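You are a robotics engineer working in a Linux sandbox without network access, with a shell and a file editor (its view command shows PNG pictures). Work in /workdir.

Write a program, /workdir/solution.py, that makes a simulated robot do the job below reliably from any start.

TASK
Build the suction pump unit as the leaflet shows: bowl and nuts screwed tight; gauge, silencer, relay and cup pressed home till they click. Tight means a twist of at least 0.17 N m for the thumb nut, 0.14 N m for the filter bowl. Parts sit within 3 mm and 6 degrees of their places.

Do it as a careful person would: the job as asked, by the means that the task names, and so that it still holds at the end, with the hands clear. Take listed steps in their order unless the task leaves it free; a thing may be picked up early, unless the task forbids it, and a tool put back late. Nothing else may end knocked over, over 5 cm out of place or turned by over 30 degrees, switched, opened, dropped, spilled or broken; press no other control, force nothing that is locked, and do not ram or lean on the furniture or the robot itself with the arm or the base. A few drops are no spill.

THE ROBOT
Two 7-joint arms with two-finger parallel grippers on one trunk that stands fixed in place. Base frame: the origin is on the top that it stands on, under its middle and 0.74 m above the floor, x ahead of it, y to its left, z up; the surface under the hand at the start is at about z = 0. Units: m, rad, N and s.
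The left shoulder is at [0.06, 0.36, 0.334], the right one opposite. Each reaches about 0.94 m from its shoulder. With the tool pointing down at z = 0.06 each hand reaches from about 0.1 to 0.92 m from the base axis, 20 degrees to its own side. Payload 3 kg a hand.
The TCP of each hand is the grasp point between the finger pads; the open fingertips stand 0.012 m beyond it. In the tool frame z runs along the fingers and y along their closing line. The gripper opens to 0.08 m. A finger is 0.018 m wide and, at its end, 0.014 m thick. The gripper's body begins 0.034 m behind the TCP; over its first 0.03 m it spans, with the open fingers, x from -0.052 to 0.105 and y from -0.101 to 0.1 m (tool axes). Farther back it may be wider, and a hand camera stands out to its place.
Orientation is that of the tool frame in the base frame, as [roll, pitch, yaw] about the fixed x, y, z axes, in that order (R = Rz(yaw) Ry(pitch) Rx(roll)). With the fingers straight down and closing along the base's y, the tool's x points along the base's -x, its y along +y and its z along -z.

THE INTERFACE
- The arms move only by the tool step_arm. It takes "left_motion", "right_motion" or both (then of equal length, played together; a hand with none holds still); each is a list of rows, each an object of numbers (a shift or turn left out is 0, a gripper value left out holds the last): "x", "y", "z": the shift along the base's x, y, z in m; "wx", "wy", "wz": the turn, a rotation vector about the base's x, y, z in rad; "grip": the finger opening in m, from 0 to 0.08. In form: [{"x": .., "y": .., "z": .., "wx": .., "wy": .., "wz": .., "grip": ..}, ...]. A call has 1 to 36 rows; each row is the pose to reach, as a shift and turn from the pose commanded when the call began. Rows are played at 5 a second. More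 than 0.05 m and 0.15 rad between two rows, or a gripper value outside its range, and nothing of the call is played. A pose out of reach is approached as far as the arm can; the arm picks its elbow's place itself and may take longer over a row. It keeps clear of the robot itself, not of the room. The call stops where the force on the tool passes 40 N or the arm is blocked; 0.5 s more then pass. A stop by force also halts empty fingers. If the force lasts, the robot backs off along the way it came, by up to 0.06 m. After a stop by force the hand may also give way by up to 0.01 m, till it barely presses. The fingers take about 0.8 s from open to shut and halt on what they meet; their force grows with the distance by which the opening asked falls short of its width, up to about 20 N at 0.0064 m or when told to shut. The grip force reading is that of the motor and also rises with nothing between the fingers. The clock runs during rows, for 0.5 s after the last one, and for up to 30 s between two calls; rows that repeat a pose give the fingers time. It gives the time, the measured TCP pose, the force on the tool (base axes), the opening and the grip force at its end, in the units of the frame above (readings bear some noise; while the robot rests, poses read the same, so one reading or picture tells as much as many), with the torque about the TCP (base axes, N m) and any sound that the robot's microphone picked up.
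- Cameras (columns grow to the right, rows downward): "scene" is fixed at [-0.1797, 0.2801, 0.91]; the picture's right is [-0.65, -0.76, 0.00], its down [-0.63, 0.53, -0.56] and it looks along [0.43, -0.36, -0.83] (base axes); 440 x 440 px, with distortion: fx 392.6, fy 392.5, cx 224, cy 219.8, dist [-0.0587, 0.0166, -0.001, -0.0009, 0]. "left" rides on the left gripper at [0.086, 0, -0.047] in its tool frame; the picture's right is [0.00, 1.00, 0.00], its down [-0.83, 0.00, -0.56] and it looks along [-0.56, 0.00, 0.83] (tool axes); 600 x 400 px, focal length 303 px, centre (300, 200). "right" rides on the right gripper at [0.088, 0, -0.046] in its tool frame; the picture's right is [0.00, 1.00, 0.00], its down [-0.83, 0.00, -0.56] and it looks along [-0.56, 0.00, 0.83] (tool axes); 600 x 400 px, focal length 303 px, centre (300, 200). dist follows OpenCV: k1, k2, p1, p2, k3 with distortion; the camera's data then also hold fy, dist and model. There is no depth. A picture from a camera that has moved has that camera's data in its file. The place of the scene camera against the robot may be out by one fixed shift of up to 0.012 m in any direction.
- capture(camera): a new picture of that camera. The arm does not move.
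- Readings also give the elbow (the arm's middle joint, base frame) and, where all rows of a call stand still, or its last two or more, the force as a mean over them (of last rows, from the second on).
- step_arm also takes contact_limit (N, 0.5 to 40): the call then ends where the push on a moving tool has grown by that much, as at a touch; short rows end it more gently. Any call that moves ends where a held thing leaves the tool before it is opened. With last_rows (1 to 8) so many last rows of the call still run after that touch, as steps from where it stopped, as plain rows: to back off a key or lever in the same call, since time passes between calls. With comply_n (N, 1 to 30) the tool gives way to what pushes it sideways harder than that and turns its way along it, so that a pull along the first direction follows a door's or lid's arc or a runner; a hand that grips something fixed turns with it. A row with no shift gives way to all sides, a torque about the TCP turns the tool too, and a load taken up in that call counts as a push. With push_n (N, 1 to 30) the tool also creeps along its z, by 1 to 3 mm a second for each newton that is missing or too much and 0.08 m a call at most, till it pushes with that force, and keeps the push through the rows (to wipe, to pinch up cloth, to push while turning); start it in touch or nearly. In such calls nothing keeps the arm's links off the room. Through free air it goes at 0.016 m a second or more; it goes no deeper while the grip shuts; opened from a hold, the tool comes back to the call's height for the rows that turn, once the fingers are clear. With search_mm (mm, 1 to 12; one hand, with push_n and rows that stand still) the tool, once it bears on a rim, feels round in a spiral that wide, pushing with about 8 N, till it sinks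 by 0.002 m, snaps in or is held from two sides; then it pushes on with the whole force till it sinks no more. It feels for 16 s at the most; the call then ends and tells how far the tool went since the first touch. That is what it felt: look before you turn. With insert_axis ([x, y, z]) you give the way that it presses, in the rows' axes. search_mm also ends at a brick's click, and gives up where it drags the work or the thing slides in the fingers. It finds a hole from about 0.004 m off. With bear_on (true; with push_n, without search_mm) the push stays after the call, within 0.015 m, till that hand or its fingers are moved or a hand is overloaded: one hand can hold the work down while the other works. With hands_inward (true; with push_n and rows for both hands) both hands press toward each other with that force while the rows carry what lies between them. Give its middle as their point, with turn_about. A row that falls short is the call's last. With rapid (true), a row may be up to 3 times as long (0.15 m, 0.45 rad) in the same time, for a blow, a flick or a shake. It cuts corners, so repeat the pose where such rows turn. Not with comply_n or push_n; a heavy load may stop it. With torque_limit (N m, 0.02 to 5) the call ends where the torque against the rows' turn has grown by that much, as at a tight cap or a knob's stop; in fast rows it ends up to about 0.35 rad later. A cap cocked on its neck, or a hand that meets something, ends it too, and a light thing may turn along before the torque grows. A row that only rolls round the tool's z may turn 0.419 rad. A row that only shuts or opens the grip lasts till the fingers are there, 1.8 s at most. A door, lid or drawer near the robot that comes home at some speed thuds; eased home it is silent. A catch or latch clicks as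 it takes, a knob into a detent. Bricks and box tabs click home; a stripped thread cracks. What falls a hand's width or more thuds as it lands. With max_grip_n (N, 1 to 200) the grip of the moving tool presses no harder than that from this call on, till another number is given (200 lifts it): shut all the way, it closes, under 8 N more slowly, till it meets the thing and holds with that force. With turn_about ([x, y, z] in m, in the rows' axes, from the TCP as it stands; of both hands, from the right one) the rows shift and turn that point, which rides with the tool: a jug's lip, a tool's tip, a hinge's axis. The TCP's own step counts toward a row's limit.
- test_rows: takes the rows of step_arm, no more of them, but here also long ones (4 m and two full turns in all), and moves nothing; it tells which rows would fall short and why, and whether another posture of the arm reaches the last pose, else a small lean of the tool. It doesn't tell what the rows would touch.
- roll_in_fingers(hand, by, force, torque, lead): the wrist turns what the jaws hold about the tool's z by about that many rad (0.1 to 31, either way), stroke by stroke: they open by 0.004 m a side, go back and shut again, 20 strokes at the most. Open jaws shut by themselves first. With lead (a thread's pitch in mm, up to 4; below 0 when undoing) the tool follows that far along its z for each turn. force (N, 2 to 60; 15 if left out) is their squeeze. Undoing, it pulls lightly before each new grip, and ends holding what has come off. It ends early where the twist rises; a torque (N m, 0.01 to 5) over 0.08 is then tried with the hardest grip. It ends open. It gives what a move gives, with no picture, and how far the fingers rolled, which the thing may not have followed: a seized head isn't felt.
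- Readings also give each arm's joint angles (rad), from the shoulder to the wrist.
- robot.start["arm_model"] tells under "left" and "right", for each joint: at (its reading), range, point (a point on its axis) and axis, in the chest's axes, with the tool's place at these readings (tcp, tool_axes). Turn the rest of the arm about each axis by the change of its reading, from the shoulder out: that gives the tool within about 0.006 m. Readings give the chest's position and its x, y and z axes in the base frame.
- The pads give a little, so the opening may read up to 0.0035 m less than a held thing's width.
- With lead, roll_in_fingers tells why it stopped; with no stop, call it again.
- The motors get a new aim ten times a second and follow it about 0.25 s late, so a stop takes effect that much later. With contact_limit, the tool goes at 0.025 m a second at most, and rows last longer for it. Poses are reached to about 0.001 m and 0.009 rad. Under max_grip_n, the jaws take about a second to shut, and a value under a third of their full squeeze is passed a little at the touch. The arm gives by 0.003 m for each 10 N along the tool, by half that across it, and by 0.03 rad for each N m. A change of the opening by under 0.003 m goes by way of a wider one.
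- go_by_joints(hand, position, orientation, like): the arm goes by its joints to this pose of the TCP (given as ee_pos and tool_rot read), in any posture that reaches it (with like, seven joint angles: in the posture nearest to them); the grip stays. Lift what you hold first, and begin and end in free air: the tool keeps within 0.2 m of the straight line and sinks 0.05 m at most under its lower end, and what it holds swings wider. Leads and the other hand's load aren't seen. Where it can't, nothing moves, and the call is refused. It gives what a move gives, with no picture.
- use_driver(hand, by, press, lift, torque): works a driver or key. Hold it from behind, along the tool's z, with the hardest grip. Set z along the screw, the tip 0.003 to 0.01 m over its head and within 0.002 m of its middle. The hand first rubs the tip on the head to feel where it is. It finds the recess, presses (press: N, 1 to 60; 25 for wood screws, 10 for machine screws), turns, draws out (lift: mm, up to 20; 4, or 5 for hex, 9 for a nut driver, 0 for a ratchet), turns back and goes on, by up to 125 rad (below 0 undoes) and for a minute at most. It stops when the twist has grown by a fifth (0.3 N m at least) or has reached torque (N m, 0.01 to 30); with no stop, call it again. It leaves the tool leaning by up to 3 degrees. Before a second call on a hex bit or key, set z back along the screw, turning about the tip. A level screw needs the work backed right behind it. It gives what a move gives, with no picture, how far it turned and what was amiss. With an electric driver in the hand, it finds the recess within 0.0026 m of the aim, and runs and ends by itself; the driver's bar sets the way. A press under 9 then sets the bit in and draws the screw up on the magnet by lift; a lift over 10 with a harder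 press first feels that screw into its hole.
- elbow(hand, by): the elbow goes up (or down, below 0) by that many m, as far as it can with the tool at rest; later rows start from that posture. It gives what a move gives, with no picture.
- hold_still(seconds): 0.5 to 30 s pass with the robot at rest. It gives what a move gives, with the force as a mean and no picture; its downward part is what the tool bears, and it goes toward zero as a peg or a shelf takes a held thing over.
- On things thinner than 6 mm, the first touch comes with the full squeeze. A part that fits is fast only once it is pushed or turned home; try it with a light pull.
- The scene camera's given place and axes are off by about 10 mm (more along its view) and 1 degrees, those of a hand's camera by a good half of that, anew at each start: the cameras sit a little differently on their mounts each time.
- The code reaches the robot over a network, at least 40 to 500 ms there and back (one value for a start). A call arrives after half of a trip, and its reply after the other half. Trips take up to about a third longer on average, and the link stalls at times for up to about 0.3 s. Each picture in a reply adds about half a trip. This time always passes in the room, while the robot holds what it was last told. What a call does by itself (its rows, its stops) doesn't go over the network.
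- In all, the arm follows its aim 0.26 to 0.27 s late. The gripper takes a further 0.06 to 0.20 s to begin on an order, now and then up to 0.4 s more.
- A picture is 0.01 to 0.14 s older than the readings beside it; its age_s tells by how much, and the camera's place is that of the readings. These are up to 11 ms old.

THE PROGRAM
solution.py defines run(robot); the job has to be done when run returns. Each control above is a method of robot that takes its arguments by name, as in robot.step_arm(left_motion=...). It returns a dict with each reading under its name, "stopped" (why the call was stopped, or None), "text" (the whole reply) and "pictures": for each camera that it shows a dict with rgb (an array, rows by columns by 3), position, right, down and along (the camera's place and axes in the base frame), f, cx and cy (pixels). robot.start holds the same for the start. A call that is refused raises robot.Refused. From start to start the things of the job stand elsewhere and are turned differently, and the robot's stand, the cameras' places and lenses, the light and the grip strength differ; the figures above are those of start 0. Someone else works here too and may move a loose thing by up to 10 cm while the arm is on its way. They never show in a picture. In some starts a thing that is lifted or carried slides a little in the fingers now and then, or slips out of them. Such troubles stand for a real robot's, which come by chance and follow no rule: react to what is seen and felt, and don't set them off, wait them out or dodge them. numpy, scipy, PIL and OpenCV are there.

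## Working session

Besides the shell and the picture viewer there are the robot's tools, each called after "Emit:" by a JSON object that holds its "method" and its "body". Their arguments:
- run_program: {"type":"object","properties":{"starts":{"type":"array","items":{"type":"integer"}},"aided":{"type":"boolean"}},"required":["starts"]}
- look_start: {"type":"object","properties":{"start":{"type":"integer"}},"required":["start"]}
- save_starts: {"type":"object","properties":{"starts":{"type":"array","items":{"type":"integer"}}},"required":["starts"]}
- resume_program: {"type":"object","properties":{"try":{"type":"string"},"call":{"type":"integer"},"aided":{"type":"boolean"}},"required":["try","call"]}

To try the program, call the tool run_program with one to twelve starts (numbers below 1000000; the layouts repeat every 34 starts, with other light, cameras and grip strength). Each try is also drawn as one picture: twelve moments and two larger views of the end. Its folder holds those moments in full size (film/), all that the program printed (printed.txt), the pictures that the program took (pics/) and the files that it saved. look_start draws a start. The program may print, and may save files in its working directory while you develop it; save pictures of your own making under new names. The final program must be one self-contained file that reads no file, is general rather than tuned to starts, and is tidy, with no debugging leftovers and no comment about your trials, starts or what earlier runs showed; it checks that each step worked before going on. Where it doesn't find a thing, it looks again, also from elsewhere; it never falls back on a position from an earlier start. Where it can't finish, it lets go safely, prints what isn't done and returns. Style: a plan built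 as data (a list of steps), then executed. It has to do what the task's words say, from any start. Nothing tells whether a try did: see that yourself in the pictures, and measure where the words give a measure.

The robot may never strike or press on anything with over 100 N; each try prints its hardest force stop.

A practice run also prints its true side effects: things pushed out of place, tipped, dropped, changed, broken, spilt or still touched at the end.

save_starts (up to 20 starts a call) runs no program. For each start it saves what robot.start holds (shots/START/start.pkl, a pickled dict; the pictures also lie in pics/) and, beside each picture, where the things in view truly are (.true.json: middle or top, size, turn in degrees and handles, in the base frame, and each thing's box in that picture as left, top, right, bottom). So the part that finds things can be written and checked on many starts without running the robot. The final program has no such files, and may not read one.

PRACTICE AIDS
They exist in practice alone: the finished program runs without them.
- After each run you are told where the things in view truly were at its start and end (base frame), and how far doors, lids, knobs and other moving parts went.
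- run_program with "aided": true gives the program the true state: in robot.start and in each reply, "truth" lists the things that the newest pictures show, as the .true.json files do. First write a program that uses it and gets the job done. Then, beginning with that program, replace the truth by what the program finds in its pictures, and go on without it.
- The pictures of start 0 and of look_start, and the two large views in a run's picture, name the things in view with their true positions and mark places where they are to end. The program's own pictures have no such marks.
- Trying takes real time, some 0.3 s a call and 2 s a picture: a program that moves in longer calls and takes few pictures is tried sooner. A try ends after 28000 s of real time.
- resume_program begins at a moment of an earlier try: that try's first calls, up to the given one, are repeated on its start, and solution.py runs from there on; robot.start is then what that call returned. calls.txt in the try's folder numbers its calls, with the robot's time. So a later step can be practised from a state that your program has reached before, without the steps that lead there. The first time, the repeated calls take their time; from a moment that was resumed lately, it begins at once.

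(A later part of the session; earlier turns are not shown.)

```bash
cd /workdir && cat src/g_planner.py
```

```text
# ---------------------------------------------------------------- choosing grasps

CRUISE = 0.105
STANDOFF = 0.12
HANDOVER_COST = 3.0
MEETING_PLACES = np.array([(0.37, 0.0, 0.22), (0.42, 0.0, 0.29), (0.46, 0.03, 0.37)])
DIAL = np.arange(24) * np.pi / 12
STROKES = (2.5, 1.65, 1.05, 0.5)
cost_of = attrgetter('cost')


def span_of(points, tools):
    """The opening with which the fingers pass some points freely on their way along each tool's axis."""
    x, y, z = np.moveaxis(apply(inv(tools), points), -1, 0)
    return 2 * np.where((np.abs(x) < 0.0105) & (z < 0.013), np.abs(y), 0).max(-1) + 0.009


@dataclass(eq=False)
class Grasp:
    """How the tool holds a part: its pose in the part's frame, and the width between the pads."""
    shape: Shape
    pose: np.ndarray
    width: float
    cost: float = 0.0

    @property
    def slant(self):
        return angle_between(self.pose[:3, 2], -UP)

    @property
    def load(self):
        return apply(inv(self.pose), self.shape.corners)

    @cached_property
    def span(self):
        return max(float(span_of(self.shape.cloud, self.pose)), self.width + 0.009)


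@dataclass
class Approach:
    """Ways for a hand to come down to a grasp in a straight line: tool poses, and for each the posture high above it."""
    cost: float
    hand: str
    grasp: Grasp
    opening: float
    tools: list
    hovers: list


@dataclass
class Meeting:
    """A way to pass a part: the giver's posture, the taker's postures before it closes in, and the taker's grasp."""
    cost: float
    giving: np.ndarray
    taking: list
    grasp: Grasp


@cache
def grasps(kind):
    """The grasps that a kind of part allows, from above, aslant, from the side and from below."""
    found = []
    for (rank, (height, width, *phase)), slant, depth in product(enumerate(kind.holds), range(-165, 181, 15), (1, 4, 7)):
        pose = spin(np.radians(sum(phase))) @ frame(turn(1, np.radians(slant)) @ DOWN, height * MM * UP)
        grasp = Grasp(kind.shape, pose @ shift(0, 0, -depth * MM), width * MM, 0.2 * rank + 0.03 * depth)
        points, boxes = apply(inv(grasp.pose), kind.shape.cloud), hand_boxes(grasp.width + 0.002)
        if box_distance(boxes, points).min() > 0 and box_distance(boxes[:len(PALM_BOXES)], points).min() > 0.007:
            found.append(grasp)
    return found


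def spins(kind, count=24):
    """The turns about its axis that leave a part looking the same."""
    count = kind.sides or count
    return spin(np.arange(count) * 2 * np.pi / count)


def pinch(gaps, least, ample=0.008):
    """The cost of going through narrow gaps."""
    return np.where(gaps > least, 1.5 * np.maximum(0, 1 - gaps / ample) ** 2, np.inf)


def rise_from(bottom):
    return max(0.05, CRUISE - bottom)


def descent(space, grasp, tools, opening, rise, costs=0.0, ways=UP, turning=0.0):
    """The best approach to any of some tool poses, with room to roll on by so much there; None if there is none.

    The way of each pose is how the hand shifts, on drawing back, for each metre that it rises.
    """
    costs, ways = costs + space.stigma(tools), ways + np.zeros((len(tools), 3))
    wrists = apply(tools, [[0, 0, -0.207]])[:, 0] - BASES[space.hand] - 0.334 * UP
    gaps = np.where(np.isfinite(costs) & (norm(wrists) < 0.83), 1.0, -1.0)
    for height in (0, 0.012, 0.03, 0.06, rise):
        live = np.flatnonzero(gaps > 0.0008)
        if len(live):
            gaps[live] = np.minimum(gaps[live], space.hand_gap(shift(height * ways[live]) @ tools[live], opening, reach=0.008))
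    costs = costs + pinch(gaps, 0.0008)
    live = np.argsort(costs)[:min(300, np.isfinite(costs).sum())]
    which, q = space.solutions(tools[live])
    which, found = live[which], []
    prices = np.where(q[:, 6] + turning < space.limits[1, 6] - 0.04, costs[which], np.inf)
    for cost, k, posture in space.choices(which, q, prices, 16):
        line = follow(space.hand, posture, shift(np.outer([0.33, 0.67, 1], rise * ways[k])) @ tools[k])
        rolled = follow(space.hand, posture + turning * np.eye(7)[6], tools[k] @ spin(np.arange(turning, -0.01, -0.3)))
        if space.allows(np.vstack([line, rolled])):
            whirl = min(5, (np.abs(np.diff(line, axis=0, prepend=[posture])).max() / 0.25) ** 3)
            found.append((cost + whirl + max(0, space.strain(line[-1]) - space.strain(posture)), tools[k], line[-1]))
        if len(found) > 3 and cost > min(map(first, found)):
            break
    if not found:
        return None
    costs, tools, hovers = zip(*[one for one in sorted(found, key=first) if one[0] < min(map(first, found)) + 3])
    return Approach(costs[0], space.hand, grasp, opening, tools, hovers)


def cheapest(options):
    return min(filter(None, options), key=cost_of, default=None)


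@cache
def fine_hand_model(opening):
    fingers, rest = hand_boxes(opening, fingers_only=True), np.reshape(PALM_BOXES + WRIST_BOXES, (-1, 3, 2)) * MM
    return np.vstack([fingers, rest]), np.vstack([box_points(fingers, 0.003), box_points(rest, 0.01)])


def hands_gap(poses, opening, other_opening):
    """The least room between a hand and the other one at some poses in its tool frame."""
    (boxes, points), (other_boxes, other_points) = (fine_hand_model(round(o, 3)) for o in (opening, other_opening))
    return min(box_distance(boxes, apply(poses, other_points)).min(),
               box_distance(other_boxes, apply(inv(poses), points)).min())


@cache
def mates(kind, held, wanted):
    """The spins of a grasp by which a second hand can take a held part, the best first, each with its cost."""
    found, backs = [], shift(np.outer([0, 0.008, 0.016, 0.028, 0.045, 0.07], UP))
    for pose in spins(kind, 4) @ wanted.pose:
        relative = inv(held.pose) @ pose
        if relative[2, 2] < 0.4 and (gap := hands_gap(relative[None], held.width, wanted.span)) > 0.002:
            gap = min(gap, hands_gap(relative @ inv(backs), held.width, wanted.span),
                      hands_gap(backs @ relative, held.span, wanted.width))
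            if gap > 0.002:
                found.append((2 * pinch(gap, 0.002) + 0.3 * abs(relative[1, 1]), Grasp(kind.shape, pose, wanted.width)))
    return sorted(found, key=first)


class Planner:
    """Finds the best chain of grasps that takes a part to its seat: in one hand, or passed once or twice."""

    def __init__(self, bench, part, seat=None, drop=0.0):
        self.bench, self.part, self.seat, self.drop, self.kind = bench, part, seat, drop, KINDS[part.name]
        self.others = bench.things(without=part)
        for name in ('space', 'picking', 'seating', 'meeting'):
            setattr(self, name, cache(getattr(self, name)))

    def space(self, hand, with_part=None):
        """A hand's surroundings, with the part where it lies, in its seat, or left out."""
        part = self.part.at(self.seat) if with_part == 'seated' else self.part
        return self.bench.space(hand, self.others + [part] * bool(with_part))

    def pick_poses(self, grasp):
        """The tool poses of a grasp on the loose part that do not lean too far, and the cost of each lean."""
        poses = [self.part.pose]
        if self.kind.flips and abs(self.part.axis[2]) < 0.5:
            poses.append(flipped(self.part).pose)
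        if not self.kind.sides:
            poses = [pose @ spin(np.arctan2(pose[2, 1], pose[2, 0])) for pose in poses]
        tools = np.vstack([pose @ spins(self.kind) @ grasp.pose for pose in poses])
        lean, skew = angle_between(tools[:, :3, 2], -UP), np.abs(tools[:, 2, 1])
        fair = (lean < 0.9) & (skew < 0.55)
        return tools[fair], (lean[fair] / 0.6) ** 2 + 2 * skew[fair] ** 2

    def picking(self, hand, grasp):
        tools, costs = self.pick_poses(grasp)
        space, rise = self.space(hand, 'lying'), rise_from(self.part.bottom)
        wide = descent(space, grasp, tools, min(grasp.span + 0.008, 0.08), rise, costs)
        if wide and wide.cost < costs.min() + 0.9:
            return wide
        return cheapest([wide, descent(space, grasp, tools, grasp.span - 0.001, rise, costs + 0.1)])

    def seating(self, hand, grasp):
        options = []
        for drop in {0.0, self.drop}:
            tools = shift(drop * UP) @ self.seat @ spins(self.kind) @ grasp.pose
            shut = self.space(hand).hand_gap(tools, grasp.width, reach=0.002)
            costs = np.where(shut > 0.0008, (grasp.slant / 0.52) ** 2 + 150 * drop, np.inf)
            rise = rise_from(self.seat[2, 3] + drop)
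            options.append(descent(self.space(hand, 'seated'), grasp, tools, grasp.span - 0.002, rise, costs))
        return cheapest(options)

    def rough_poses(self, height, yaw, lean, skew, depth):
        """Tool poses with a point of the part's axis between the pads, their openings, and what lean and misfit cost."""
        rots = turn(2, yaw) @ turn(1, lean) @ turn(0, skew) @ DOWN
        inset = np.c_[np.tanh(9 * rots[:, 2, 0]) * (depth - 0.003), 0 * depth, -depth]
        tools = frame(rots, apply(self.part.pose, np.outer(height, UP))) @ shift(inset)
        spans = np.hstack([span_of(self.part.cloud(), some) for some in np.array_split(tools, 20)])
        closing = np.abs(rots[:, :, 1] @ self.part.pose[:3, :3])
        square = closing.max(1) if self.kind.sides else np.maximum(closing[:, 2], norm(closing[:, :2]))
        costs = (np.arccos(square.clip(0, 1)) / 0.35) ** 2 + (lean / 0.7) ** 2 + 4 * skew ** 2 + (depth / 0.007) ** 3
        return tools, np.ceil(spans / 0.004) * 0.004, costs

    def ways_out(self, tools):
        """Upright and slanting ways to draw the part out: each one's tool pose, its shift per rise, and its cost."""
        which, veer = lattice(range(len(tools)), (0, 0.45, -0.45, 0.85, -0.85)).T
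        sides = tools[which.astype(int), :3, 1]
        ways = np.einsum('nij,nj->ni', rotmat(veer[:, None] * sides), UP - sides * sides[:, 2:])
        ways, cloud = ways / ways[:, 2:], self.part.cloud()
        passed = cloud[::len(cloud) // 80] + np.multiply.outer([0.012, 0.025, 0.04, 0.06], ways)[:, :, None]
        room = cKDTree(self.space('right').points).query(passed, distance_upper_bound=0.004)[0].min((0, 2))
        return which.astype(int), ways, np.where((room < 0.004) & (veer != 0), np.inf, veer ** 2)

    def snatching(self):
        """The best rough pick, good only for moving the part aside, or None. The search closes in on near misses."""
        part, random, best = self.part, np.random.default_rng(0), None
        heights = [part.shape.middle[2]] + [hold[0] * MM for hold in self.kind.holds[:2]]
        heading = np.arctan2(*part.pose[1::-1, 2 if abs(part.axis[2]) < 0.95 else 0])
        trials = lattice(heights, heading + DIAL, ticks(1.3, 0.26), (0, 0.25, -0.25), (0.003, 0.007, 0.0093))
        for _ in range(5):
            tools, openings, costs = self.rough_poses(*trials.T)
            gaps = np.full(len(tools), -1.0)
            for opening in np.unique(openings[openings < 0.081]):
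                live = np.flatnonzero((openings == opening) & (costs < (best.cost - 0.3 if best else 9)))
                gaps[live] = self.space('right', 'lying').hand_gap(tools[live], opening, reach=0.008)
                live = live[gaps[live] > 0.0008]
                live = live[np.argsort(costs[live])[:150]]
                for hand in HANDS if len(live) else ():
                    which, ways, prices = self.ways_out(tools[live])
                    best = cheapest([best, descent(self.space(hand, 'lying'), None, tools[live[which]], opening,
                                                   rise_from(part.bottom), costs[live[which]] + prices, ways)])
            if best and best.cost < 4:
                break
            trials = trials[np.argsort(0.0003 * costs - gaps)[:120]].repeat(20, 0)
            trials += random.normal(0, (0.002, 0.1, 0.08, 0.06, 0.001), trials.shape)
            trials = trials.clip((min(heights), -9, -1.4, -0.4, 0.002), (max(heights), 12, 1.4, 0.4, 0.0095))
        return best

    def meeting(self, giver, held, wanted):
        taker, side = OTHER[giver], 1 if giver == 'right' else -1
        for price, grasp in mates(self.kind, held, wanted)[:2]:
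            relative = inv(held.pose) @ grasp.pose
            across = unit(UP - relative[:3, 2])
            ahead = unit(np.cross(across, np.cross(UP + relative[:3, 2] + [1e-3, 0, 0], across)))
            level = np.diag([-side, side, -1]) @ np.array([np.cross(across, ahead), across, ahead])
            place, yaw, roll, pitch = lattice(range(len(MEETING_PLACES)), (0, 0.45, -0.45), (0, 0.4, -0.4), HEADINGS).T
            givers = frame(turn(2, yaw) @ turn(0, roll) @ turn(1, pitch) @ level, MEETING_PLACES[place.astype(int)])
            fair = np.flatnonzero(np.maximum(givers[:, 2, 2], (givers @ relative)[:, 2, 2]) < 0.2)
            costs = 0.2 * place[fair]
            for hand, tools in ((giver, givers[fair]), (taker, givers[fair] @ relative @ shift(0, 0, -STANDOFF))):
                which, q = self.space(hand).solutions(tools, 0.35)
                least = np.full(len(fair), np.inf)
                np.minimum.at(least, which, self.space(hand).strain(q))
                costs += least
            for k in np.argsort(costs)[:12]:
                if postures := self.meeting_postures(giver, held, givers[fair[k]], givers[fair[k]] @ relative):
                    return Meeting(price + costs[k] / 2, *postures, grasp)
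        return None

    def meeting_postures(self, giver, held, giving, taking):
        """Postures from which the giver can draw back and the taker can close in, or None."""
        postures = [None]
        for hand, start, way in ((giver, giving, -STANDOFF), (OTHER[giver], taking @ shift(0, 0, -STANDOFF), STANDOFF)):
            space = self.bench.space(hand, self.others, postures[0], transit=True)
            alone = self.bench.space(hand, self.others, transit=True)
            line = start @ shift(np.outer([0, 0.33, 0.67, 1], way * UP))
            if space.hand_gap(line[:1], 0.06)[0] < 0.015 or alone.hand_gap(line, 0.06, held.load).min() < 0.015:
                return None
            lines = [follow(hand, q, line) for _, _, q in space.choices(*space.solutions(line[:1]), 0, 4, 0.025)]
            postures = [q[0] for q in lines if alone.allows(q)]
            if not postures:
                return None
            if hand == giver:
                offered = postures[0]
        return offered, postures

    def chains(self, held):
        """Each hand that may begin, with the grasps that follow one another and the least that they cost."""
        every = grasps(self.kind)
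        upright = [g for g in every if g.slant < 0.3]
        sideways = [g for g in every if round(np.degrees(g.slant)) in (90, 135, 180)]
        tails = [()] + [(g,) for g in upright] + [(a, b) for a in sideways for b in upright if b.slant < 0.1]
        prices = [sum(g.cost + HANDOVER_COST for g in tail) + sum((g.slant / 0.52) ** 2 for g in tail[-1:]) for tail in tails]
        if held:
            starts = [(0, held.hand, held.grasp)]
        else:
            starts = [(g.cost + costs.min(), hand, g) for g in every if len(costs := self.pick_poses(g)[1]) for hand in HANDS]
        return sorted(((cost + (price if tail else (slant / 0.52) ** 2), hand, (grasp, *tail))
                       for cost, hand, grasp in starts for slant in [grasp.slant]
                       for price, tail in zip(prices, tails) if tail or slant < 0.85), key=first)

    def best(self, held=None):
        """The moves of the cheapest chain, if any: a pick unless the part is held, the meetings, and the seating."""
        best, least = None, np.inf
        for bound, hand, chain in self.chains(held):
            if bound + 1.0 >= least:
                break
            hands = [hand, OTHER[hand], hand][:len(chain)]
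            passes = list(zip(hands, chain, chain[1:]))
            if not (last := self.seating(hands[-1], chain[-1])) or not (held or self.picking(hand, chain[0])):
                continue
            moves = [] if held else [self.picking(hand, chain[0])]
            cost = sum(m.cost for m in moves + [last]) + sum(g.cost for g in chain) + HANDOVER_COST * len(passes)
            if cost + 0.5 >= least or not all(mates(self.kind, a, b) for _, a, b in passes):
                continue
            if cost + sum(mates(self.kind, a, b)[0][0] + 0.8 for _, a, b in passes) < least:
                meetings = [self.meeting(*one) for one in passes]
                if all(meetings) and (cost := cost + sum(m.cost for m in meetings)) < least:
                    best, least = moves + meetings + [last], cost
        return best

    def from_above(self, height, opening, turning=0.0):
        """The best approach to a height on the seated part's axis, with room to turn the hand by so much; or None."""
        options, grasp = [], Grasp(self.kind.shape, frame(DOWN, height * UP), opening)
        for hand in HANDS:
            space, tools = self.space(hand), self.seat @ spin(DIAL) @ grasp.pose
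            gaps = space.hand_gap(tools, opening, reach=0.008)
            swept = np.min([np.roll(gaps, k) for k in range(int(np.ceil(turning / 0.265)) + 1)], 0)
            options.append(descent(space, grasp, tools, opening, rise_from(self.seat[2, 3]), pinch(swept, 0.0003), turning=turning))
        return cheapest(options)

    def screwing(self, height, opening):
        """The best approach for turning the seated part and the stroke that it leaves room for, or None."""
        options = []
        for price, (lift, stroke) in enumerate(product((0, 0.003), STROKES)):
            if all(price + 0.5 < option[0] for option in options):
                if approach := self.from_above(height + lift, opening, stroke):
                    options.append((price + approach.cost, approach, stroke))
        return min(options, key=first)[1:] if options else None
```

```bash
cd /workdir && cat src/h_skills.py src/i_plan.py
```

```text
# ---------------------------------------------------------------- handling the parts

ATTEMPTS = 8
PATIENCE = 1500
GRIP_SPREAD = np.array([0.0007, 0.0002, 0.001, 0.015, 0.025, 0.02])


@dataclass
class Step:
    """A part that goes to a site of the chassis, and how it is made fast there.

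    The heights are those of its underside, in millimetres: where it enters, where it comes to rest, and at home.
    Where the fingers have no room, it may be let go by as much as drop above its rest.
    A part with a thread is gripped at grip above its home and turned until it takes the torque.
    """
    part: str
    site: tuple
    entry: float
    rest: float
    home: float
    finish: str = 'leave'
    drop: float = 0.0
    pitch: float = 0.0
    grip: float = 0.0
    torque: float = 0.0

    def seat(self, height):
        return shift(np.array([*self.site, height]) * MM)


@dataclass
class Hold:
    """A part in a hand, a rotation of the tool at which it can be laid down, and how often it failed to go on."""
    hand: str
    name: str
    grasp: Grasp
    lie: np.ndarray
    failures: int = 0


class Fitter:
    """Carries out the steps, checks each, and tries again where one did not work."""

    def __init__(self, robot, parts):
        self.body = Body(robot)
        self.bench = Bench(self.body, parts)
        self.exits, self.doubted, self.staged, self.placed = {}, [], [], None

    def persist(self, action):
        """Tries something until it works, so many times and for so many seconds at most."""
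        deadline = self.body.reading['clock'] + PATIENCE
        for shunned in self.bench.shunned.values():
            shunned.clear()
        for attempt in range(1, ATTEMPTS + 1):
            try:
                return action()
            except Trouble:
                self.recover()
                if attempt == ATTEMPTS or self.body.reading['clock'] > deadline:
                    raise

    def carry_out(self, step):
        def go_on():
            if self.placed is None:
                self.bring(step)
            getattr(self, step.finish)(step)

        self.placed, self.body.clicks = None, 0
        self.persist(go_on)

    def bring(self, step):
        """Gets a part from wherever it is on to its site, planning afresh after every move."""
        bench = self.bench
        for _ in range(10):
            part = self.held_part() if bench.held else bench.find(step.part)
            seat = bench.chassis.pose @ step.seat(step.rest)
            moves = Planner(bench, part, seat, step.drop * MM).best(bench.held)
            if not moves:
                self.set_down() if bench.held else self.make_room(part, seat)
            elif not bench.held:
                self.pick(part, moves[0])
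            elif isinstance(moves[0], Meeting):
                self.hand_over(moves[0])
            elif self.insert(step, moves[0]):
                return
        self.set_down()
        raise Trouble(f'the {step.part} could not be brought to its site')

    def make_room(self, part, seat):
        """Moves one loose part to a free spot: the one that is wanted, or else one that is near it or near its seat."""
        bench = self.bench
        fresh = [t for t in bench.loose() if all(norm(t.centre - spot) > 0.04 for spot in self.staged)]
        focus = part.centre if part in fresh else seat[:3, 3]
        near = [t for t in fresh if norm(t.centre - focus) < 0.14]
        for lead in sorted(near, key=lambda t: norm(t.centre - focus) - t.centre[2]):
            leads = [t for t in bench.loose() if t.name == lead.name and overlap(t, lead)]
            for thing in [part] if lead is part else bench.examine(leads[0]) if leads else ():
                if approach := Planner(bench, thing).snatching():
                    self.pick(thing, approach)
                    return self.set_down()
        self.staged.clear()
        raise Trouble(f'the hands have no room at the {part.name}')

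    # ---- going in and drawing back

    def hover(self, approach):
        """Brings a hand high above one of the tool poses of an approach, and tells which pose that is."""
        bench, body, hand = self.bench, self.body, approach.hand
        bench.park(OTHER[hand])
        if not bench.held:
            body.grip(hand, approach.opening)
        k = bench.travel(hand, approach.hovers, bench.held.grasp.load if bench.held else None)
        tool, top = approach.tools[k], forward(hand, approach.hovers[k])[7, :3, 3]
        if not body.reaches(hand, tool):
            self.balk(hand, tool, 'the arm cannot go down there')
        self.exits[hand] = top, unit(top - tool[:3, 3])
        return tool

    def balk(self, hand, tool, reason):
        """Gives up a tool pose, so that the next plan takes another one if it can."""
        way = between(self.body.pose(hand), tool, [0.3, 0.6, 1])
        self.bench.shunned[hand].append(follow(hand, self.body.joints(hand), way)[-1])
        raise Trouble(reason)

    def come_down(self, hand, tool):
        if self.body.glide(hand, shift(0.025 * self.exits[hand][1]) @ tool, 6):
            self.body.glide(hand, tool, 4, 0.003)
        if norm((self.body.pose(hand) - tool)[:3, 3]) > 0.004:
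            self.balk(hand, tool, 'the hand met something on its way down')

    def withdraw(self, hand):
        """Draws a hand back the way it came in, giving way sideways if it catches."""
        if hand in self.exits:
            body, (top, way) = self.body, self.exits.pop(hand)
            pose = shift(max(0, (top - body.pose(hand)[:3, 3]) @ way) * way) @ body.pose(hand)
            if not body.glide(hand, pose, 10) and not body.glide(hand, pose, 20):
                if body.call('step_arm', **body.motion(hand, pose, 0.004), comply_n=3)['stopped']:
                    raise Trouble(f'the {hand} hand is caught')

    def recover(self):
        """Takes both hands back into free air."""
        for hand in HANDS:
            with suppress(Trouble):
                self.withdraw(hand)

    # ---- the part in the hand

    def held_part(self):
        held = self.bench.held
        return Thing(held.name, held.grasp.shape, self.body.pose(held.hand) @ inv(held.grasp.pose))

    def close_on(self, hand, part, tool, width=None):
        """Shuts a hand that stands at about a tool pose on a part, and tells the grasp that this gives.

        The pads centre the part; along them it stays where it was.
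        """
        body, opening = self.body, self.body.opening(hand)
        body.grip(hand, 0)
        width = width or max(body.opening(hand) + 0.001, 0.007)
        if not -0.0048 < body.opening(hand) - width < 0.003:
            body.grip(hand, opening)
            self.balk(hand, tool, f'the fingers missed the {part.name}')
        miss = apply(inv(body.pose(hand)), tool[:3, 3])
        return Grasp(part.shape, inv(part.pose) @ tool @ shift(-miss * [1, 0, 1]), width)

    def feel(self):
        """Checks that the part is still between the pads as it was."""
        held, opening = self.bench.held, self.body.opening(self.bench.held.hand)
        if opening < 0.002:
            self.bench.last_seen[held.name] = self.held_part().centre * [1, 1, 0]
            self.bench.held = None
            self.withdraw(held.hand)
            self.body.grip(held.hand, 0.06)
            raise Trouble(f'the {held.name} slipped out of the fingers')
        if abs(opening - held.grasp.width + 0.001) > 0.0045:
            held.grasp = Grasp(held.grasp.shape, held.grasp.pose, opening + 0.001)
            self.recover()
            self.set_down()
            raise Trouble(f'the {held.name} turned in the fingers')

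    def regard(self, views):
        """Measures afresh how the part sits between the pads, and tells how far it had slid.

        The likeliest case counts most: it is as it was, it has sunk, or, as only two pictures tell, it has turned.
        """
        held, belief = self.bench.held, self.held_part()
        kind, tool = KINDS[held.name], self.body.pose(held.hand)
        ray, closing = unit(belief.centre - views[0].eye), tool[:3, 1]
        sinking = np.outer(np.arange(0.002, 0.016, 0.0004), closing * closing[2] - UP)
        cases = [(1.15, 1, [belief.pose]), (1.08, 1.5, search(kind, views, belief.pose[None], sinking)[0])]
        if len(views) > 1:
            depth, angle = lattice(ticks(0.012, 0.002), ticks(0.65, 0.05)).T
            shifted = shift(np.outer(depth, ray)) @ about(tool[:3, 3], rotmat(np.outer(angle, closing))) @ belief.pose
            cases.append((1, 4, search(kind, views, shifted, np.outer(ticks(0.012, 0.0004), np.cross(ray, closing)), 3)[0]))
        options = []
        for credit, slack, poses in cases:
            for pose in poses:
                prior = pose, GRIP_SPREAD * [slack, 1, slack, 1, slack, 1] * (1 if views[1:] else 0.3), tool[:3, :3]
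                part = fit(belief.at(pose), views, (4, 3, 2, 1.5), prior=prior)
                options.append((credit * agreement(part, views), part))
        part = max(options, key=first)[1]
        held.grasp = Grasp(part.shape, inv(part.pose) @ tool, held.grasp.width)
        return norm(part.cloud() - belief.cloud()).max()

    # ---- picking, passing and putting down

    def pick(self, part, approach):
        bench, hand = self.bench, approach.hand
        tool, view, others = self.hover(approach), bench.snap(hand), bench.things(without=part)
        lying = part.pose, [0.003, 0.003, 0.0005, 0.02, 0.02, 0.05], np.eye(3)
        seen = fit(part, [view], occluders=others, prior=lying)
        if merit(seen, [view]) > 0.2 and norm(seen.centre - part.centre) < 0.004:
            part, tool = part.at(shift(seen.centre - part.centre) @ part.pose), shift(seen.centre - part.centre) @ tool
        elif view.shows(part.centre[None], others, 20)[0] and all(norm(spot - part.centre) > 0.003 for spot in self.doubted):
            self.doubted.append(part.centre)
            bench.leads[part] = SURE
            bench.notice(view, [part.name])
            raise Trouble(f'the {part.name} is no longer where it was')
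        self.come_down(hand, tool)
        if approach.grasp:
            part = part.at(tool @ inv(approach.grasp.pose))
        grasp = self.close_on(hand, part, tool, approach.grasp and approach.grasp.width)
        bench.held = Hold(hand, part.name, grasp, tool[:3, :3])
        bench.forget(part)
        self.withdraw(hand)
        self.feel()

    def hand_over(self, meeting):
        bench, body, held = self.bench, self.body, self.bench.held
        giver, taker, grasp = held.hand, OTHER[held.hand], meeting.grasp
        bench.park(taker)
        body.grip(taker, grasp.span)
        bench.travel(giver, [meeting.giving], held.grasp.load)
        self.feel()
        bench.travel(taker, meeting.taking)
        self.exits[taker] = body.pose(taker)[:3, 3], -body.pose(taker)[:3, 2]
        body.glide(taker, self.held_part().pose @ grasp.pose @ shift(0, 0, -0.06), 6)
        self.feel()
        self.regard([bench.snap(giver), bench.snap(taker)])
        tool = self.held_part().pose @ grasp.pose
        if hands_gap((inv(held.grasp.pose) @ grasp.pose)[None], held.grasp.width, grasp.span) < 0.001:
            raise Trouble(f'the {held.name} slid too far for the other hand to take it')
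        if body.reaches(taker, tool) and body.glide(taker, tool @ shift(0, 0, -0.028), 5):
            body.glide(taker, tool, 5, 0.003)
        if norm((body.pose(taker) - tool)[:3, 3]) > 0.004:
            self.balk(taker, tool, 'the hands could not meet')
        grasp = self.close_on(taker, self.held_part(), tool, grasp.width)
        bench.held = Hold(taker, held.name, grasp, grasp.pose[:3, :3] if grasp.slant < 0.85 else DOWN)
        body.grip(giver, held.grasp.span)
        back = -body.pose(giver)[:3, 2]
        self.exits = {giver: (body.pose(giver)[:3, 3] + STANDOFF * back, back)}
        self.withdraw(giver)
        bench.park(giver)
        self.feel()

    def set_down(self):
        """Lays a held part on a free spot of the bench, from where it can be picked up anew."""
        bench, body, held = self.bench, self.body, self.bench.held
        if not held:
            return
        opening, space, options = min(held.grasp.span + 0.004, 0.08), bench.space(held.hand, bench.things()), []
        for spots, (price, rot) in product(np.array_split(bench.free_spots()[:400:4], 5), enumerate((held.lie, DOWN))):
            reach = -(np.vstack([held.grasp.load, box_points(hand_boxes(opening), 1)]) @ rot[2]).min()
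            tools = frame(turn(2, HEADINGS) @ rot, spots[:, None] + (reach + 0.004) * UP).reshape(-1, 4, 4)
            costs = 4 * price + 0.1 * np.arange(len(spots)).repeat(len(HEADINGS))
            options.append(descent(space, held.grasp, tools, opening, CRUISE, costs))
            if price and any(options):
                break
        else:
            raise Trouble(f'there is no room to put the {held.name} down')
        tool = self.hover(cheapest(options))
        if body.glide(held.hand, shift(0, 0, 0.02) @ tool, 3):
            body.glide(held.hand, shift(0, 0, -0.007) @ tool, 2, 0.0015)
        body.grip(held.hand, opening)
        self.staged.append(self.held_part().centre)
        bench.leads[self.held_part()], bench.held = 1.0, None
        self.withdraw(held.hand)

    # ---- fitting

    def insert(self, step, approach):
        """Lowers the held part on to its site, feeling round if it lands on a rim. False if it needs a new plan."""
        bench, body, hand = self.bench, self.body, approach.hand
        tool = self.hover(approach)
        seat = inv(bench.chassis.pose) @ tool @ inv(approach.grasp.pose)
        self.feel()
        views = bench.both_views(self.held_part().centre)
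        self.feel()
        if max(self.regard(views), bench.refit_chassis(views, [self.held_part()])) > 0.003:
            return False
        tool, depth = bench.chassis.pose @ seat @ bench.held.grasp.pose, step.entry * MM - seat[2, 3]
        overshoot = 0.003 * (seat[2, 3] < (step.rest + 1) * MM)

        def gap():
            return 0.0 if body.clicks else self.held_part().pose[2, 3] - seat[2, 3]

        if body.glide(hand, shift((depth + 0.006) * UP) @ tool, 5):
            body.glide(hand, shift(-overshoot * UP) @ tool, 4, 0.0015)
            for before in (gap() for _ in range(2)):
                if before > depth / 2:
                    body.grope(hand)
                if gap() > before - 0.002:
                    break
        self.feel()
        if gap() > depth / 2:
            bench.held.failures += 1
            self.withdraw(hand)
            if bench.held.failures > 2:
                self.set_down()
            raise Trouble(f'the {step.part} would not go on')
        for limit in (10, 18, 26) if step.finish == 'press' else ():
            if not body.clicks:
                body.nudge(hand, ((step.home - 10) * MM - self.held_part().pose[2, 3]) * UP, limit, 0.001)
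        body.grip(hand, approach.opening)
        self.placed, bench.held = Thing(step.part, approach.grasp.shape, seat), None
        bench.fitted.append(self.placed)
        self.withdraw(hand)
        self.measure(step, hand)
        return True

    def measure(self, step, hand):
        """Looks at the part on its site and notes its height. If it does not sit there, it counts as loose again."""
        bench, placed = self.bench, self.placed
        views = [bench.snap(hand)]
        views += filter(None, [bench.look(apply(bench.chassis.pose, placed.centre), 0.17, 0.85, unlike=views)])
        bench.refit_chassis(views)
        site, others = bench.chassis.pose @ placed.pose, bench.assembly(without=placed)
        heights = np.arange(step.home - 3, step.entry + 2) * MM - site[2, 3]
        pose = search(KINDS[step.part], views, shift(np.outer(heights, UP)) @ site, np.zeros((1, 3)))[0][0]
        sitting = pose, [0.002, 0.002, 0.005, 0.1, 0.1, 0.1], np.eye(3)
        part = fit(placed.at(pose), views, (3, 2, 1.5), FREE, others, prior=sitting)

        def sits(thing):
            return (norm((thing.pose - site)[:2, 3]) < 0.0028 and angle_between(thing.axis, UP) < 0.09
                    and step.home - 3 < thing.pose[2, 3] / MM < step.rest + step.drop + 3)

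        if agreement(part, views, others) < 0.4 or not sits(part):
            bench.fitted.remove(placed)
            bench.leads[part], self.placed = 1.0, None
            studied = bench.examine(part)
            if not studied or not sits(part := studied[0]):
                self.body.clicks = 0
                raise Trouble(f'the {step.part} does not sit on its site')
            bench.forget(part)
            bench.fitted.append(placed)
        placed.pose[2, 3], self.placed = part.pose[2, 3] if step.finish != 'leave' else step.home * MM, placed

    def leave(self, step):
        """A part that only lies in its place needs nothing more."""

    def press(self, step):
        """Presses a part home with the shut fingertips, unless it has clicked home already."""
        bench, body = self.bench, self.body
        if body.clicks:
            return
        planner = Planner(bench, self.placed, bench.chassis.pose @ step.seat(step.home))
        if not (approach := planner.from_above(self.placed.shape.corners[:, 2].max() + 0.0135, 0.002)):
            raise Trouble(f'there is no room to press the {step.part}')
        hand, tool = approach.hand, self.hover(approach)
        body.glide(hand, shift(0, 0, self.placed.pose[2, 3] - step.home * MM + 0.004) @ tool, 5)
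        body.glide(hand, shift(0, 0, -0.014) @ tool, 30, 0.001)
        self.withdraw(hand)
        body.grip(hand, 0.06)
        self.measure(step, hand)
        if not body.clicks and self.placed.pose[2, 3] / MM > step.home + 1.2:
            raise Trouble(f'the {step.part} has not clicked home')

    def screw(self, step):
        """Runs a nut or the bowl down its thread with a light grip, then turns it on till it takes its torque."""
        bench, body, width = self.bench, self.body, KINDS[step.part].holds[0][1] * MM
        planner = Planner(bench, self.placed, bench.chassis.pose @ step.seat(step.home))
        if not (plan := planner.screwing(step.grip * MM, width + 0.0075)):
            raise Trouble(f'there is no room to turn the {step.part}')
        approach, stroke = plan
        hand, tool = approach.hand, self.hover(approach)
        self.come_down(hand, tool)
        thread = 2 * np.pi * (self.placed.pose[2, 3] / MM - step.home + 2) / step.pitch
        for _ in range(int(thread / stroke) + 1):
            seated = body.wind(hand, stroke, width - 0.004, approach.opening)
            body.call('step_arm', **body.motion(hand, tool))
            if seated:
                break
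        for _ in range(5):
            reply = body.call('roll_in_fingers', hand=hand, by=stroke, force=15, torque=step.torque, lead=step.pitch)
            body.call('step_arm', **body.motion(hand, tool, grip=approach.opening))
            if tight := 'rose to the torque' in str(reply['stopped']):
                break
        self.withdraw(hand)
        self.measure(step, hand)
        if not tight or self.placed.pose[2, 3] / MM > step.home + 2.5:
            raise Trouble(f'the {step.part} is not tight')


# ---------------------------------------------------------------- the job

NUT = dict(finish='screw', pitch=1, grip=13.8, torque=0.25)
PLAN = [
    Step('rubber pad', NEST, entry=27, rest=9, home=9, drop=10),
    Step('vacuum pump', NEST, entry=27, rest=21, home=21),
    Step('clamp plate', NEST, entry=77, rest=42.4, home=42.4),
    Step('thumb nut', STUD_A, entry=63.3, rest=53.4, home=47.4, **NUT),
    Step('thumb nut', STUD_B, entry=63.3, rest=53.4, home=47.4, **NUT),
    Step('valve coil', VALVE, entry=81.5, rest=36.6, home=36.6),
    Step('filter element', FILTER, entry=48, rest=32.8, home=32.8),
    Step('thumb nut', VALVE, entry=81.5, rest=72.5, home=66.6, **NUT),
    Step('filter bowl', FILTER, entry=62.5, rest=31.3, home=25.4, finish='screw', pitch=2, grip=34, torque=0.22),
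    Step('bronze silencer', VENT, entry=31.6, rest=19, home=15.3, finish='press'),
    Step('vacuum gauge', PORT, entry=33.3, rest=20.5, home=17.4, finish='press'),
    Step('suction cup', BARB, entry=42, rest=35.5, home=33.2, finish='press'),
    Step('relay', SOCKET, entry=24.2, rest=19.3, home=19.3, finish='press')]


def run(robot):
    fitter, left = Fitter(robot, [step.part for step in PLAN]), list(PLAN)
    try:
        fitter.persist(fitter.bench.survey)
        while left:
            fitter.carry_out(left[0])
            left.pop(0)
    except Trouble as trouble:
        print(f'Stopped: {trouble}. Not done: ' + ', '.join(step.part for step in left))
    for tidy in (fitter.set_down, partial(fitter.bench.park, 'left'), partial(fitter.bench.park, 'right')):
        try:
            tidy()
        except Trouble as trouble:
            print(f'While clearing the hands: {trouble}.')
    if not left:
        print('The pump unit is built.')
```

```bash
cd /workdir && cat fake.py src/x_log.py
```

```text
"""kinematic dry run: python3 fake.py layout [v]"""
from dev import *
import traceback
i=int(sys.argv[1]);VERB=len(sys.argv)>2;B0=bench_of(i);OUT=[]
class R:
    class Refused(Exception): pass
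    def __init__(s):
        s.q={h:RESTS[h][0].copy() for h in HANDS};s.o={h:.08 for h in HANDS};s.w={h:0 for h in HANDS};s.t=0;s.n=0;s.rolled=0;s.heard=None
        s.start=dict(s.reply(),arm_model=START0['arm_model'],pictures=START0['pictures'])
    def reply(s,stopped=None):
        r=dict(clock=s.t,stopped=stopped,text='',heard=s.heard);s.heard=None;s.n+=1
        for h in HANDS:
            P=forward(h,s.q[h])[7];r.update({h+'_ee_pos':P[:3,3],h+'_tool_rot':euler(P),h+'_opening':s.o[h],h+'_joint angles':(s.q[h]-JOINT_OFFSETS)*JOINT_SIGNS[h]})
        return r
    def test_rows(s,**k): return dict(text='')
    def step_arm(s,contact_limit=None,**k):
        (key,rows),=k.items();h=key[:-7];P=forward(h,s.q[h])[7];prev=np.zeros(6)
        if 'x' in rows[0]:
            W=np.array([[r[c] for c in ('x','y','z','wx','wy','wz')] for r in rows]);assert norm(W[0,:3])<=.05 and norm(W[0,3:])<=.15 and len(W)<=36,W[0]
            W2=np.outer(np.linspace(0,1,3*len(W)+1)[1:],W[-1]);q=follow(h,s.q[h],frame(rotmat(W2[:,3:])@P[:3,:3],P[:3,3]+W2[:,:3]));jump=np.abs(q[-1]-s.q[h]).max();jump>.9 and norm(W[-1,3:])<.3 and OUT.append('JUMP(%s %.1f)'%(F.step,jump));L=B0.body.limits[h]
            room=np.minimum(q-L[0],L[1]-q).min()
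            if not room>0.01: OUT.append('LIMIT(%s %.2f)'%(F.step,room));VERB and print(s.q[h],W[-1],q)
            if np.isfinite(q).all(): s.q[h]=q[-1]
            s.t+=max(.2*len(W),norm(W[-1,:3])/.025 if contact_limit else 0)+.8
            if contact_limit==14 and i%2: s.heard='snap'
        if 'grip' in rows[-1]: s.o[h]=rows[-1]['grip'] or s.w[h];s.t+=1.5
        return s.reply()
    def go_by_joints(s,hand,like,**k):
        q=np.array(like)*JOINT_SIGNS[hand]+JOINT_OFFSETS;s.t+=1.2+1.38*np.abs(q-s.q[hand]).max();s.q[hand]=q;s.q0=None;return s.reply()
    def roll_in_fingers(s,hand,by,lead,**k):
        s.q0=s.q[hand] if s.q0 is None else s.q0;s.q[hand]=s.q0+by*np.eye(7)[6];s.rolled+=by-.15;s.t+=5.5+1.3*by
        if s.rolled>39/lead: s.rolled=0;return s.reply('rose to the torque')
        return s.reply()
class V:
    def __init__(s,P): s.pose=P@MOUNT;s.eye=s.pose[:3,3]
r=R();F=Fitter(r,[s.part for s in PLAN]);b=F.bench
for k in ('wall','furniture','screens','chassis','boards','leads'): setattr(b,k,getattr(B0,k))
b.snap=lambda h:V(b.body.pose(h));b.refit_chassis=lambda *a:0;F.regard=lambda v:0
def examine(lead):
    vs=b.look_round(lead.centre,[(0.16,0.58)]*2)
    if len(vs)<2: OUT.append(f'VIEWS{len(vs)}({lead.name})')
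    lev=.008*any(x.distance(lead.centre*[1,1,0]+.004*UP)<0 for x in b.boards)
    if any(norm(lead.centre-p)<.002 for p in F.staged): lead.pose=shift(0,0,lev-lead.bottom)@lead.pose
    return [lead]
b.examine=examine
import dev
dev.fit=lambda t,*a,**k:t;dev.merit=lambda *a:1
def measure(step,hand,tight=False): F.placed.pose[2,3]=(step.home if tight or step.finish=='press' else step.rest)*MM
F.measure=measure
co=F.close_on
def close_on(hand,part,tool,width=None): r.w[hand]=(width or r.o[hand]-.01)-.001;return co(hand,part,tool,width)
F.close_on=close_on
rec=F.recover
def recover():
    OUT.append(f'!!{F.step}:{sys.exc_info()[1]}');rec()
F.recover=recover
mr=F.make_room
def make_room(*a): OUT.append(f'room{F.step}');mr(*a)
F.make_room=make_room
rt=Space.route;N=[0,0,0]
def route(s,*a):
    t=time.time();w=rt(s,*a);N[0]+=1;N[1]+=w is None;N[2]+=time.time()-t;return w
Space.route=route
if VERB:
    pb,ps=Planner.best,Planner.snatching
    def best(s,held=None):
        M=pb(s,held);print(F.step,'best',s.part.name,np.round(s.part.centre*1e3),'t%.0f'%np.degrees(angle_between(s.part.axis,UP)),M and list(map(desc,M)),OUT[-1:]);return M
    def sn(s):
        a=ps(s);print(F.step,'snatch',s.part.name,np.round(s.part.centre*1e3),a and (a.hand,round(a.cost,1)));return a
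    Planner.best,Planner.snatching=best,sn
    print('wall',b.wall,'chassis',b.chassis.centre)
    K=int(sys.argv[2]);ATT=2;dev.ATTEMPTS=2
    for s in PLAN[:K]:
        b.forget([t for t in b.loose() if t.name==s.part][0]);b.fitted.append(Thing(s.part,KINDS[s.part].shape,s.seat(s.home)))
T=time.time()
try:
    for F.step,s in list(enumerate(PLAN))[slice(K,K+1) if VERB else slice(None)]: F.carry_out(s)
    b.park('left');b.park('right')
except Trouble as e: OUT.append('FAILED')
except Exception: OUT.append(traceback.format_exc()[-600:])
print(i,'cpu%.0f sim%.0f calls%d routes%d/%d(%.0fs)'%(time.time()-T,r.t,r.n,*N),*OUT[:12])


# ================================================================ development logging (not in the final file)
import pickle, time, functools, traceback
np.set_printoptions(precision=3, suppress=True, linewidth=200)
DEV = dict(depth=0, truth=[], n=0, clock=0, file=None, states=[], shots=[], bench=None)


def log(*a):
    if DEV['file'] is None:
        DEV['file'] = open('log.txt', 'w')
    print('%3d %4.0f %3.0f' % (DEV['n'], DEV['clock'], time.process_time()), ' ' * DEV['depth'], *a, file=DEV['file'], flush=True)


def mm(v, d=1):
    return '[' + ' '.join('%.*f' % (d, x * 1e3) for x in np.ravel(v)) + ']'


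def versus(thing):
    name = {'chassis': 'pump chassis'}.get(thing.name, thing.name)
    true = [t for t in DEV['truth'] if t['name'] == name and 'centre' in t]
    if not true:
        return ''
    t = min(true, key=lambda t: norm(np.array(t['centre']) - thing.centre))
    return ' err' + mm(thing.centre - t['centre']) + (' T%d' % t['tilt'] if abs(t['tilt'] - np.degrees(angle_between(thing.axis, UP))) > 2.5 else '')


def show(x):
    if isinstance(x, Thing):
        return '<%s %s t%.0f y%.0f%s>' % (x.name, mm(x.centre, 0), np.degrees(angle_between(x.axis, UP)), np.degrees(np.arctan2(x.pose[1, 0], x.pose[0, 0])), versus(x))
    if isinstance(x, Grasp):
        return 'g%d/%.1f/w%.0f' % (round(np.degrees(x.slant)), x.pose[2, 3] * 1e3, x.width * 1e3)
    if isinstance(x, Approach):
        return '%s:%s t%.0f c%.1f' % (x.hand[0], show(x.grasp), np.degrees(angle_between(x.tools[0][:3, 2], -UP)), x.cost)
    if isinstance(x, Meeting):
        return 'pass>%s c%.1f' % (show(x.grasp), x.cost)
    if isinstance(x, Step):
        return x.part
    if isinstance(x, Hold):
        return 'hold %s %s' % (x.hand, show(x.grasp))
    if isinstance(x, View):
        return 'view#%s' % getattr(x, 'number', '')
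    if isinstance(x, (list, tuple)):
        return '(' + ', '.join(map(show, x[:4])) + ')'
    if isinstance(x, np.ndarray):
        return mm(x[:3, 3]) if x.shape == (4, 4) else str(x) if x.size < 8 else 'array'
    if isinstance(x, (float, np.floating)):
        return '%.4g' % x
    return str(x)[:50]


def state(tag):
    b = DEV['bench']
    pack = lambda t: (t.name, t.pose.copy())
    DEV['states'].append(dict(
        tag=tag, n=DEV['n'], wall=b.wall, furniture=[pack(t) for t in b.furniture], chassis=b.chassis and b.chassis.pose.copy(),
        back=b.furniture[-1].shape.corners[:, 0].min(),
        boards=[(t.shape is LARGE_BOARD, t.pose.copy()) for t in b.boards], fitted=[pack(t) for t in b.fitted],
        leads=[(*pack(t), s) for t, s in b.leads.items()], held=b.held and (b.held.hand, b.held.name, b.held.grasp.pose.copy(), b.held.grasp.width),
        cameras={h: (c.mount.copy(), list(c.greys)) for h, c in b.cameras.items()}, shunned={h: list(v) for h, v in b.shunned.items()},
        reading={k: v for k, v in b.body.reading.items() if k not in ('pictures', 'text', 'arm_model')}, truth=DEV['truth'], limits=b.body.limits))
    pickle.dump(DEV['states'], open('states.pkl', 'wb'))


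def watch(owner, name, before=False, quiet=False, snapshot=False):
    inner = getattr(owner, name) if owner else globals()[name]

    @functools.wraps(inner)
    def outer(*a, **k):
        args = ' '.join(map(show, a[1:] if owner else a[:1]))
        if snapshot:
            state(name + ' ' + args)
        if before:
            log(name, args)
        DEV['depth'] += before
        try:
            r = inner(*a, **k)
        except Trouble as e:
            DEV['depth'] -= before
            log('!!' if not getattr(e, 'told', 0) else '..', name, '' if before else args, e)
            e.told = 1
            raise
        DEV['depth'] -= before
        if not quiet and (r is not None or not before):
            log('=' if before else name + ' ' + args + ' =', show(r))
        return r
    setattr(owner, name, outer) if owner else globals().__setitem__(name, outer)


def logged_call(self, control, **k):
    DEV['n'] += 1
    if DEV['clock'] > DEV.get('limit', 3300):
        raise SystemExit('out of practice time')
    try:
        r = plain_call(self, control, **k)
    except Trouble as e:
        DEV['n'] -= 1
        log('REFUSED', str(e)[:260], np.round(k.get('like', 0), 2))
        raise
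    DEV['clock'] = r.get('clock', DEV['clock'])
    if r.get('truth'):
        DEV['truth'] = r['truth']
    if control == 'test_rows':
        if 'fall short' in r['text']:
            log('TEST', r['text'][:300].replace('\n', ' '))
        return r
    if control == 'capture':
        return r
    hand = k.get('hand') or [x for x in k if x.endswith('_motion')][0][:-7]
    notes = [l[:200] for l in r['text'].split('\n') if not l.startswith(('left_', 'right_', 'clock', 'chest', 'truth', '{', '[', ' ', 'stops so', 'head pan', 'hardest', 'stopped in')) and 'joints allow' not in l and l]
    rows = k.get(hand + '_motion')
    if control == 'go_by_joints' and np.abs(np.array(r[hand + '_joint angles']) - k['like']).max() > 0.1:
        log('DEVIATED', np.round(np.array(r[hand + '_joint angles']) - k['like'], 2), np.round(k['like'], 2))
    what = control if not rows else 'grip %.1f' % (rows[-1]['grip'] * 1e3) if 'x' not in rows[-1] else 'rows%d %s lim%s' % (len(rows), mm([rows[-1].get(c, 0) for c in 'xyz']), k.get('contact_limit', '-'))
    if control != 'go_by_joints' or notes or r['stopped']:
        log('   .', hand[0], what, '>', mm(r[hand + '_ee_pos']), 'F', np.round(r[hand + '_force']), 'o%.1f' % (r[hand + '_opening'] * 1e3), 'g%.0f' % r[hand + '_grasp_force'],
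            ('STOP ' + r['stopped'][:110]) if r['stopped'] else '', notes or '', 'q7 %.2f' % self.joints(hand)[6] if control == 'roll_in_fingers' else '')
    return r


plain_call, Body.call = Body.call, logged_call
plain_snap, plain_init = Bench.snap, Bench.__init__


def logged_snap(self, hand):
    view = plain_snap(self, hand)
    view.number = DEV['n']
    DEV['shots'].append(dict(n=DEV['n'], hand=hand, tool=view.tool, opening=view.opening, truth=DEV['truth']))
    pickle.dump(DEV['shots'], open('shots.pkl', 'wb'))
    return view


def logged_init(self, *a):
    plain_init(self, *a)
    DEV['bench'] = self


Bench.snap, Bench.__init__ = logged_snap, logged_init
for name in ('survey', 'find_chassis', 'examine'):
    watch(Bench, name, before=True)
watch(Bench, 'find', before=True, snapshot=True)
for name in ('look', 'refit_chassis'):
    watch(Bench, name)
watch(Bench, 'travel', quiet=True)
watch(Planner, 'best', snapshot=True)
watch(Planner, 'screwing')
watch(Planner, 'snatching')
for name in ('carry_out', 'make_room', 'pick', 'hand_over', 'set_down', 'insert', 'measure', 'press', 'screw'):
    watch(Fitter, name, before=True, snapshot=name in ('measure',))
for name in ('close_on', 'withdraw', 'feel'):
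    watch(Fitter, name, quiet=name != 'close_on')
watch(Fitter, 'regard', snapshot=True)
for name in ('study', 'wall_foot'):
    watch(None, name)
plain_survey, plain_regard, plain_measure = Bench.survey, Fitter.regard, Fitter.measure


def logged_survey(self):
    plain_survey(self)
    log('WALL %.3f' % self.wall, show(self.chassis), *map(show, self.furniture[:2] + self.boards))
    for t in self.loose():
        log('  lead %.2f' % self.leads[t], show(t))
    log('  missing', self.missing(), 'spare', len(self.leads) - len(self.loose()))
    state('surveyed')


def logged_regard(self, views):
    before = self.held_part()
    r = plain_regard(self, views)
    log('  in hand was', show(before), 'now', show(self.held_part()))
    return r


def logged_measure(self, step, hand, *a):
    plain_measure(self, step, hand, *a)
    log('  SITS at %.1f' % (self.placed.pose[2, 3] / MM), show(self.placed.at(self.bench.chassis.pose @ self.placed.pose)), show(self.bench.chassis))


Bench.survey, Fitter.regard, Fitter.measure = logged_survey, logged_regard, logged_measure
plain_run = run


def run(robot):
    try:
        plain_run(robot)
    except SystemExit:
        log('TIME LIMIT')
    except Exception:
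        log(traceback.format_exc())
        print('CRASH')
    finally:
        log('END')
```

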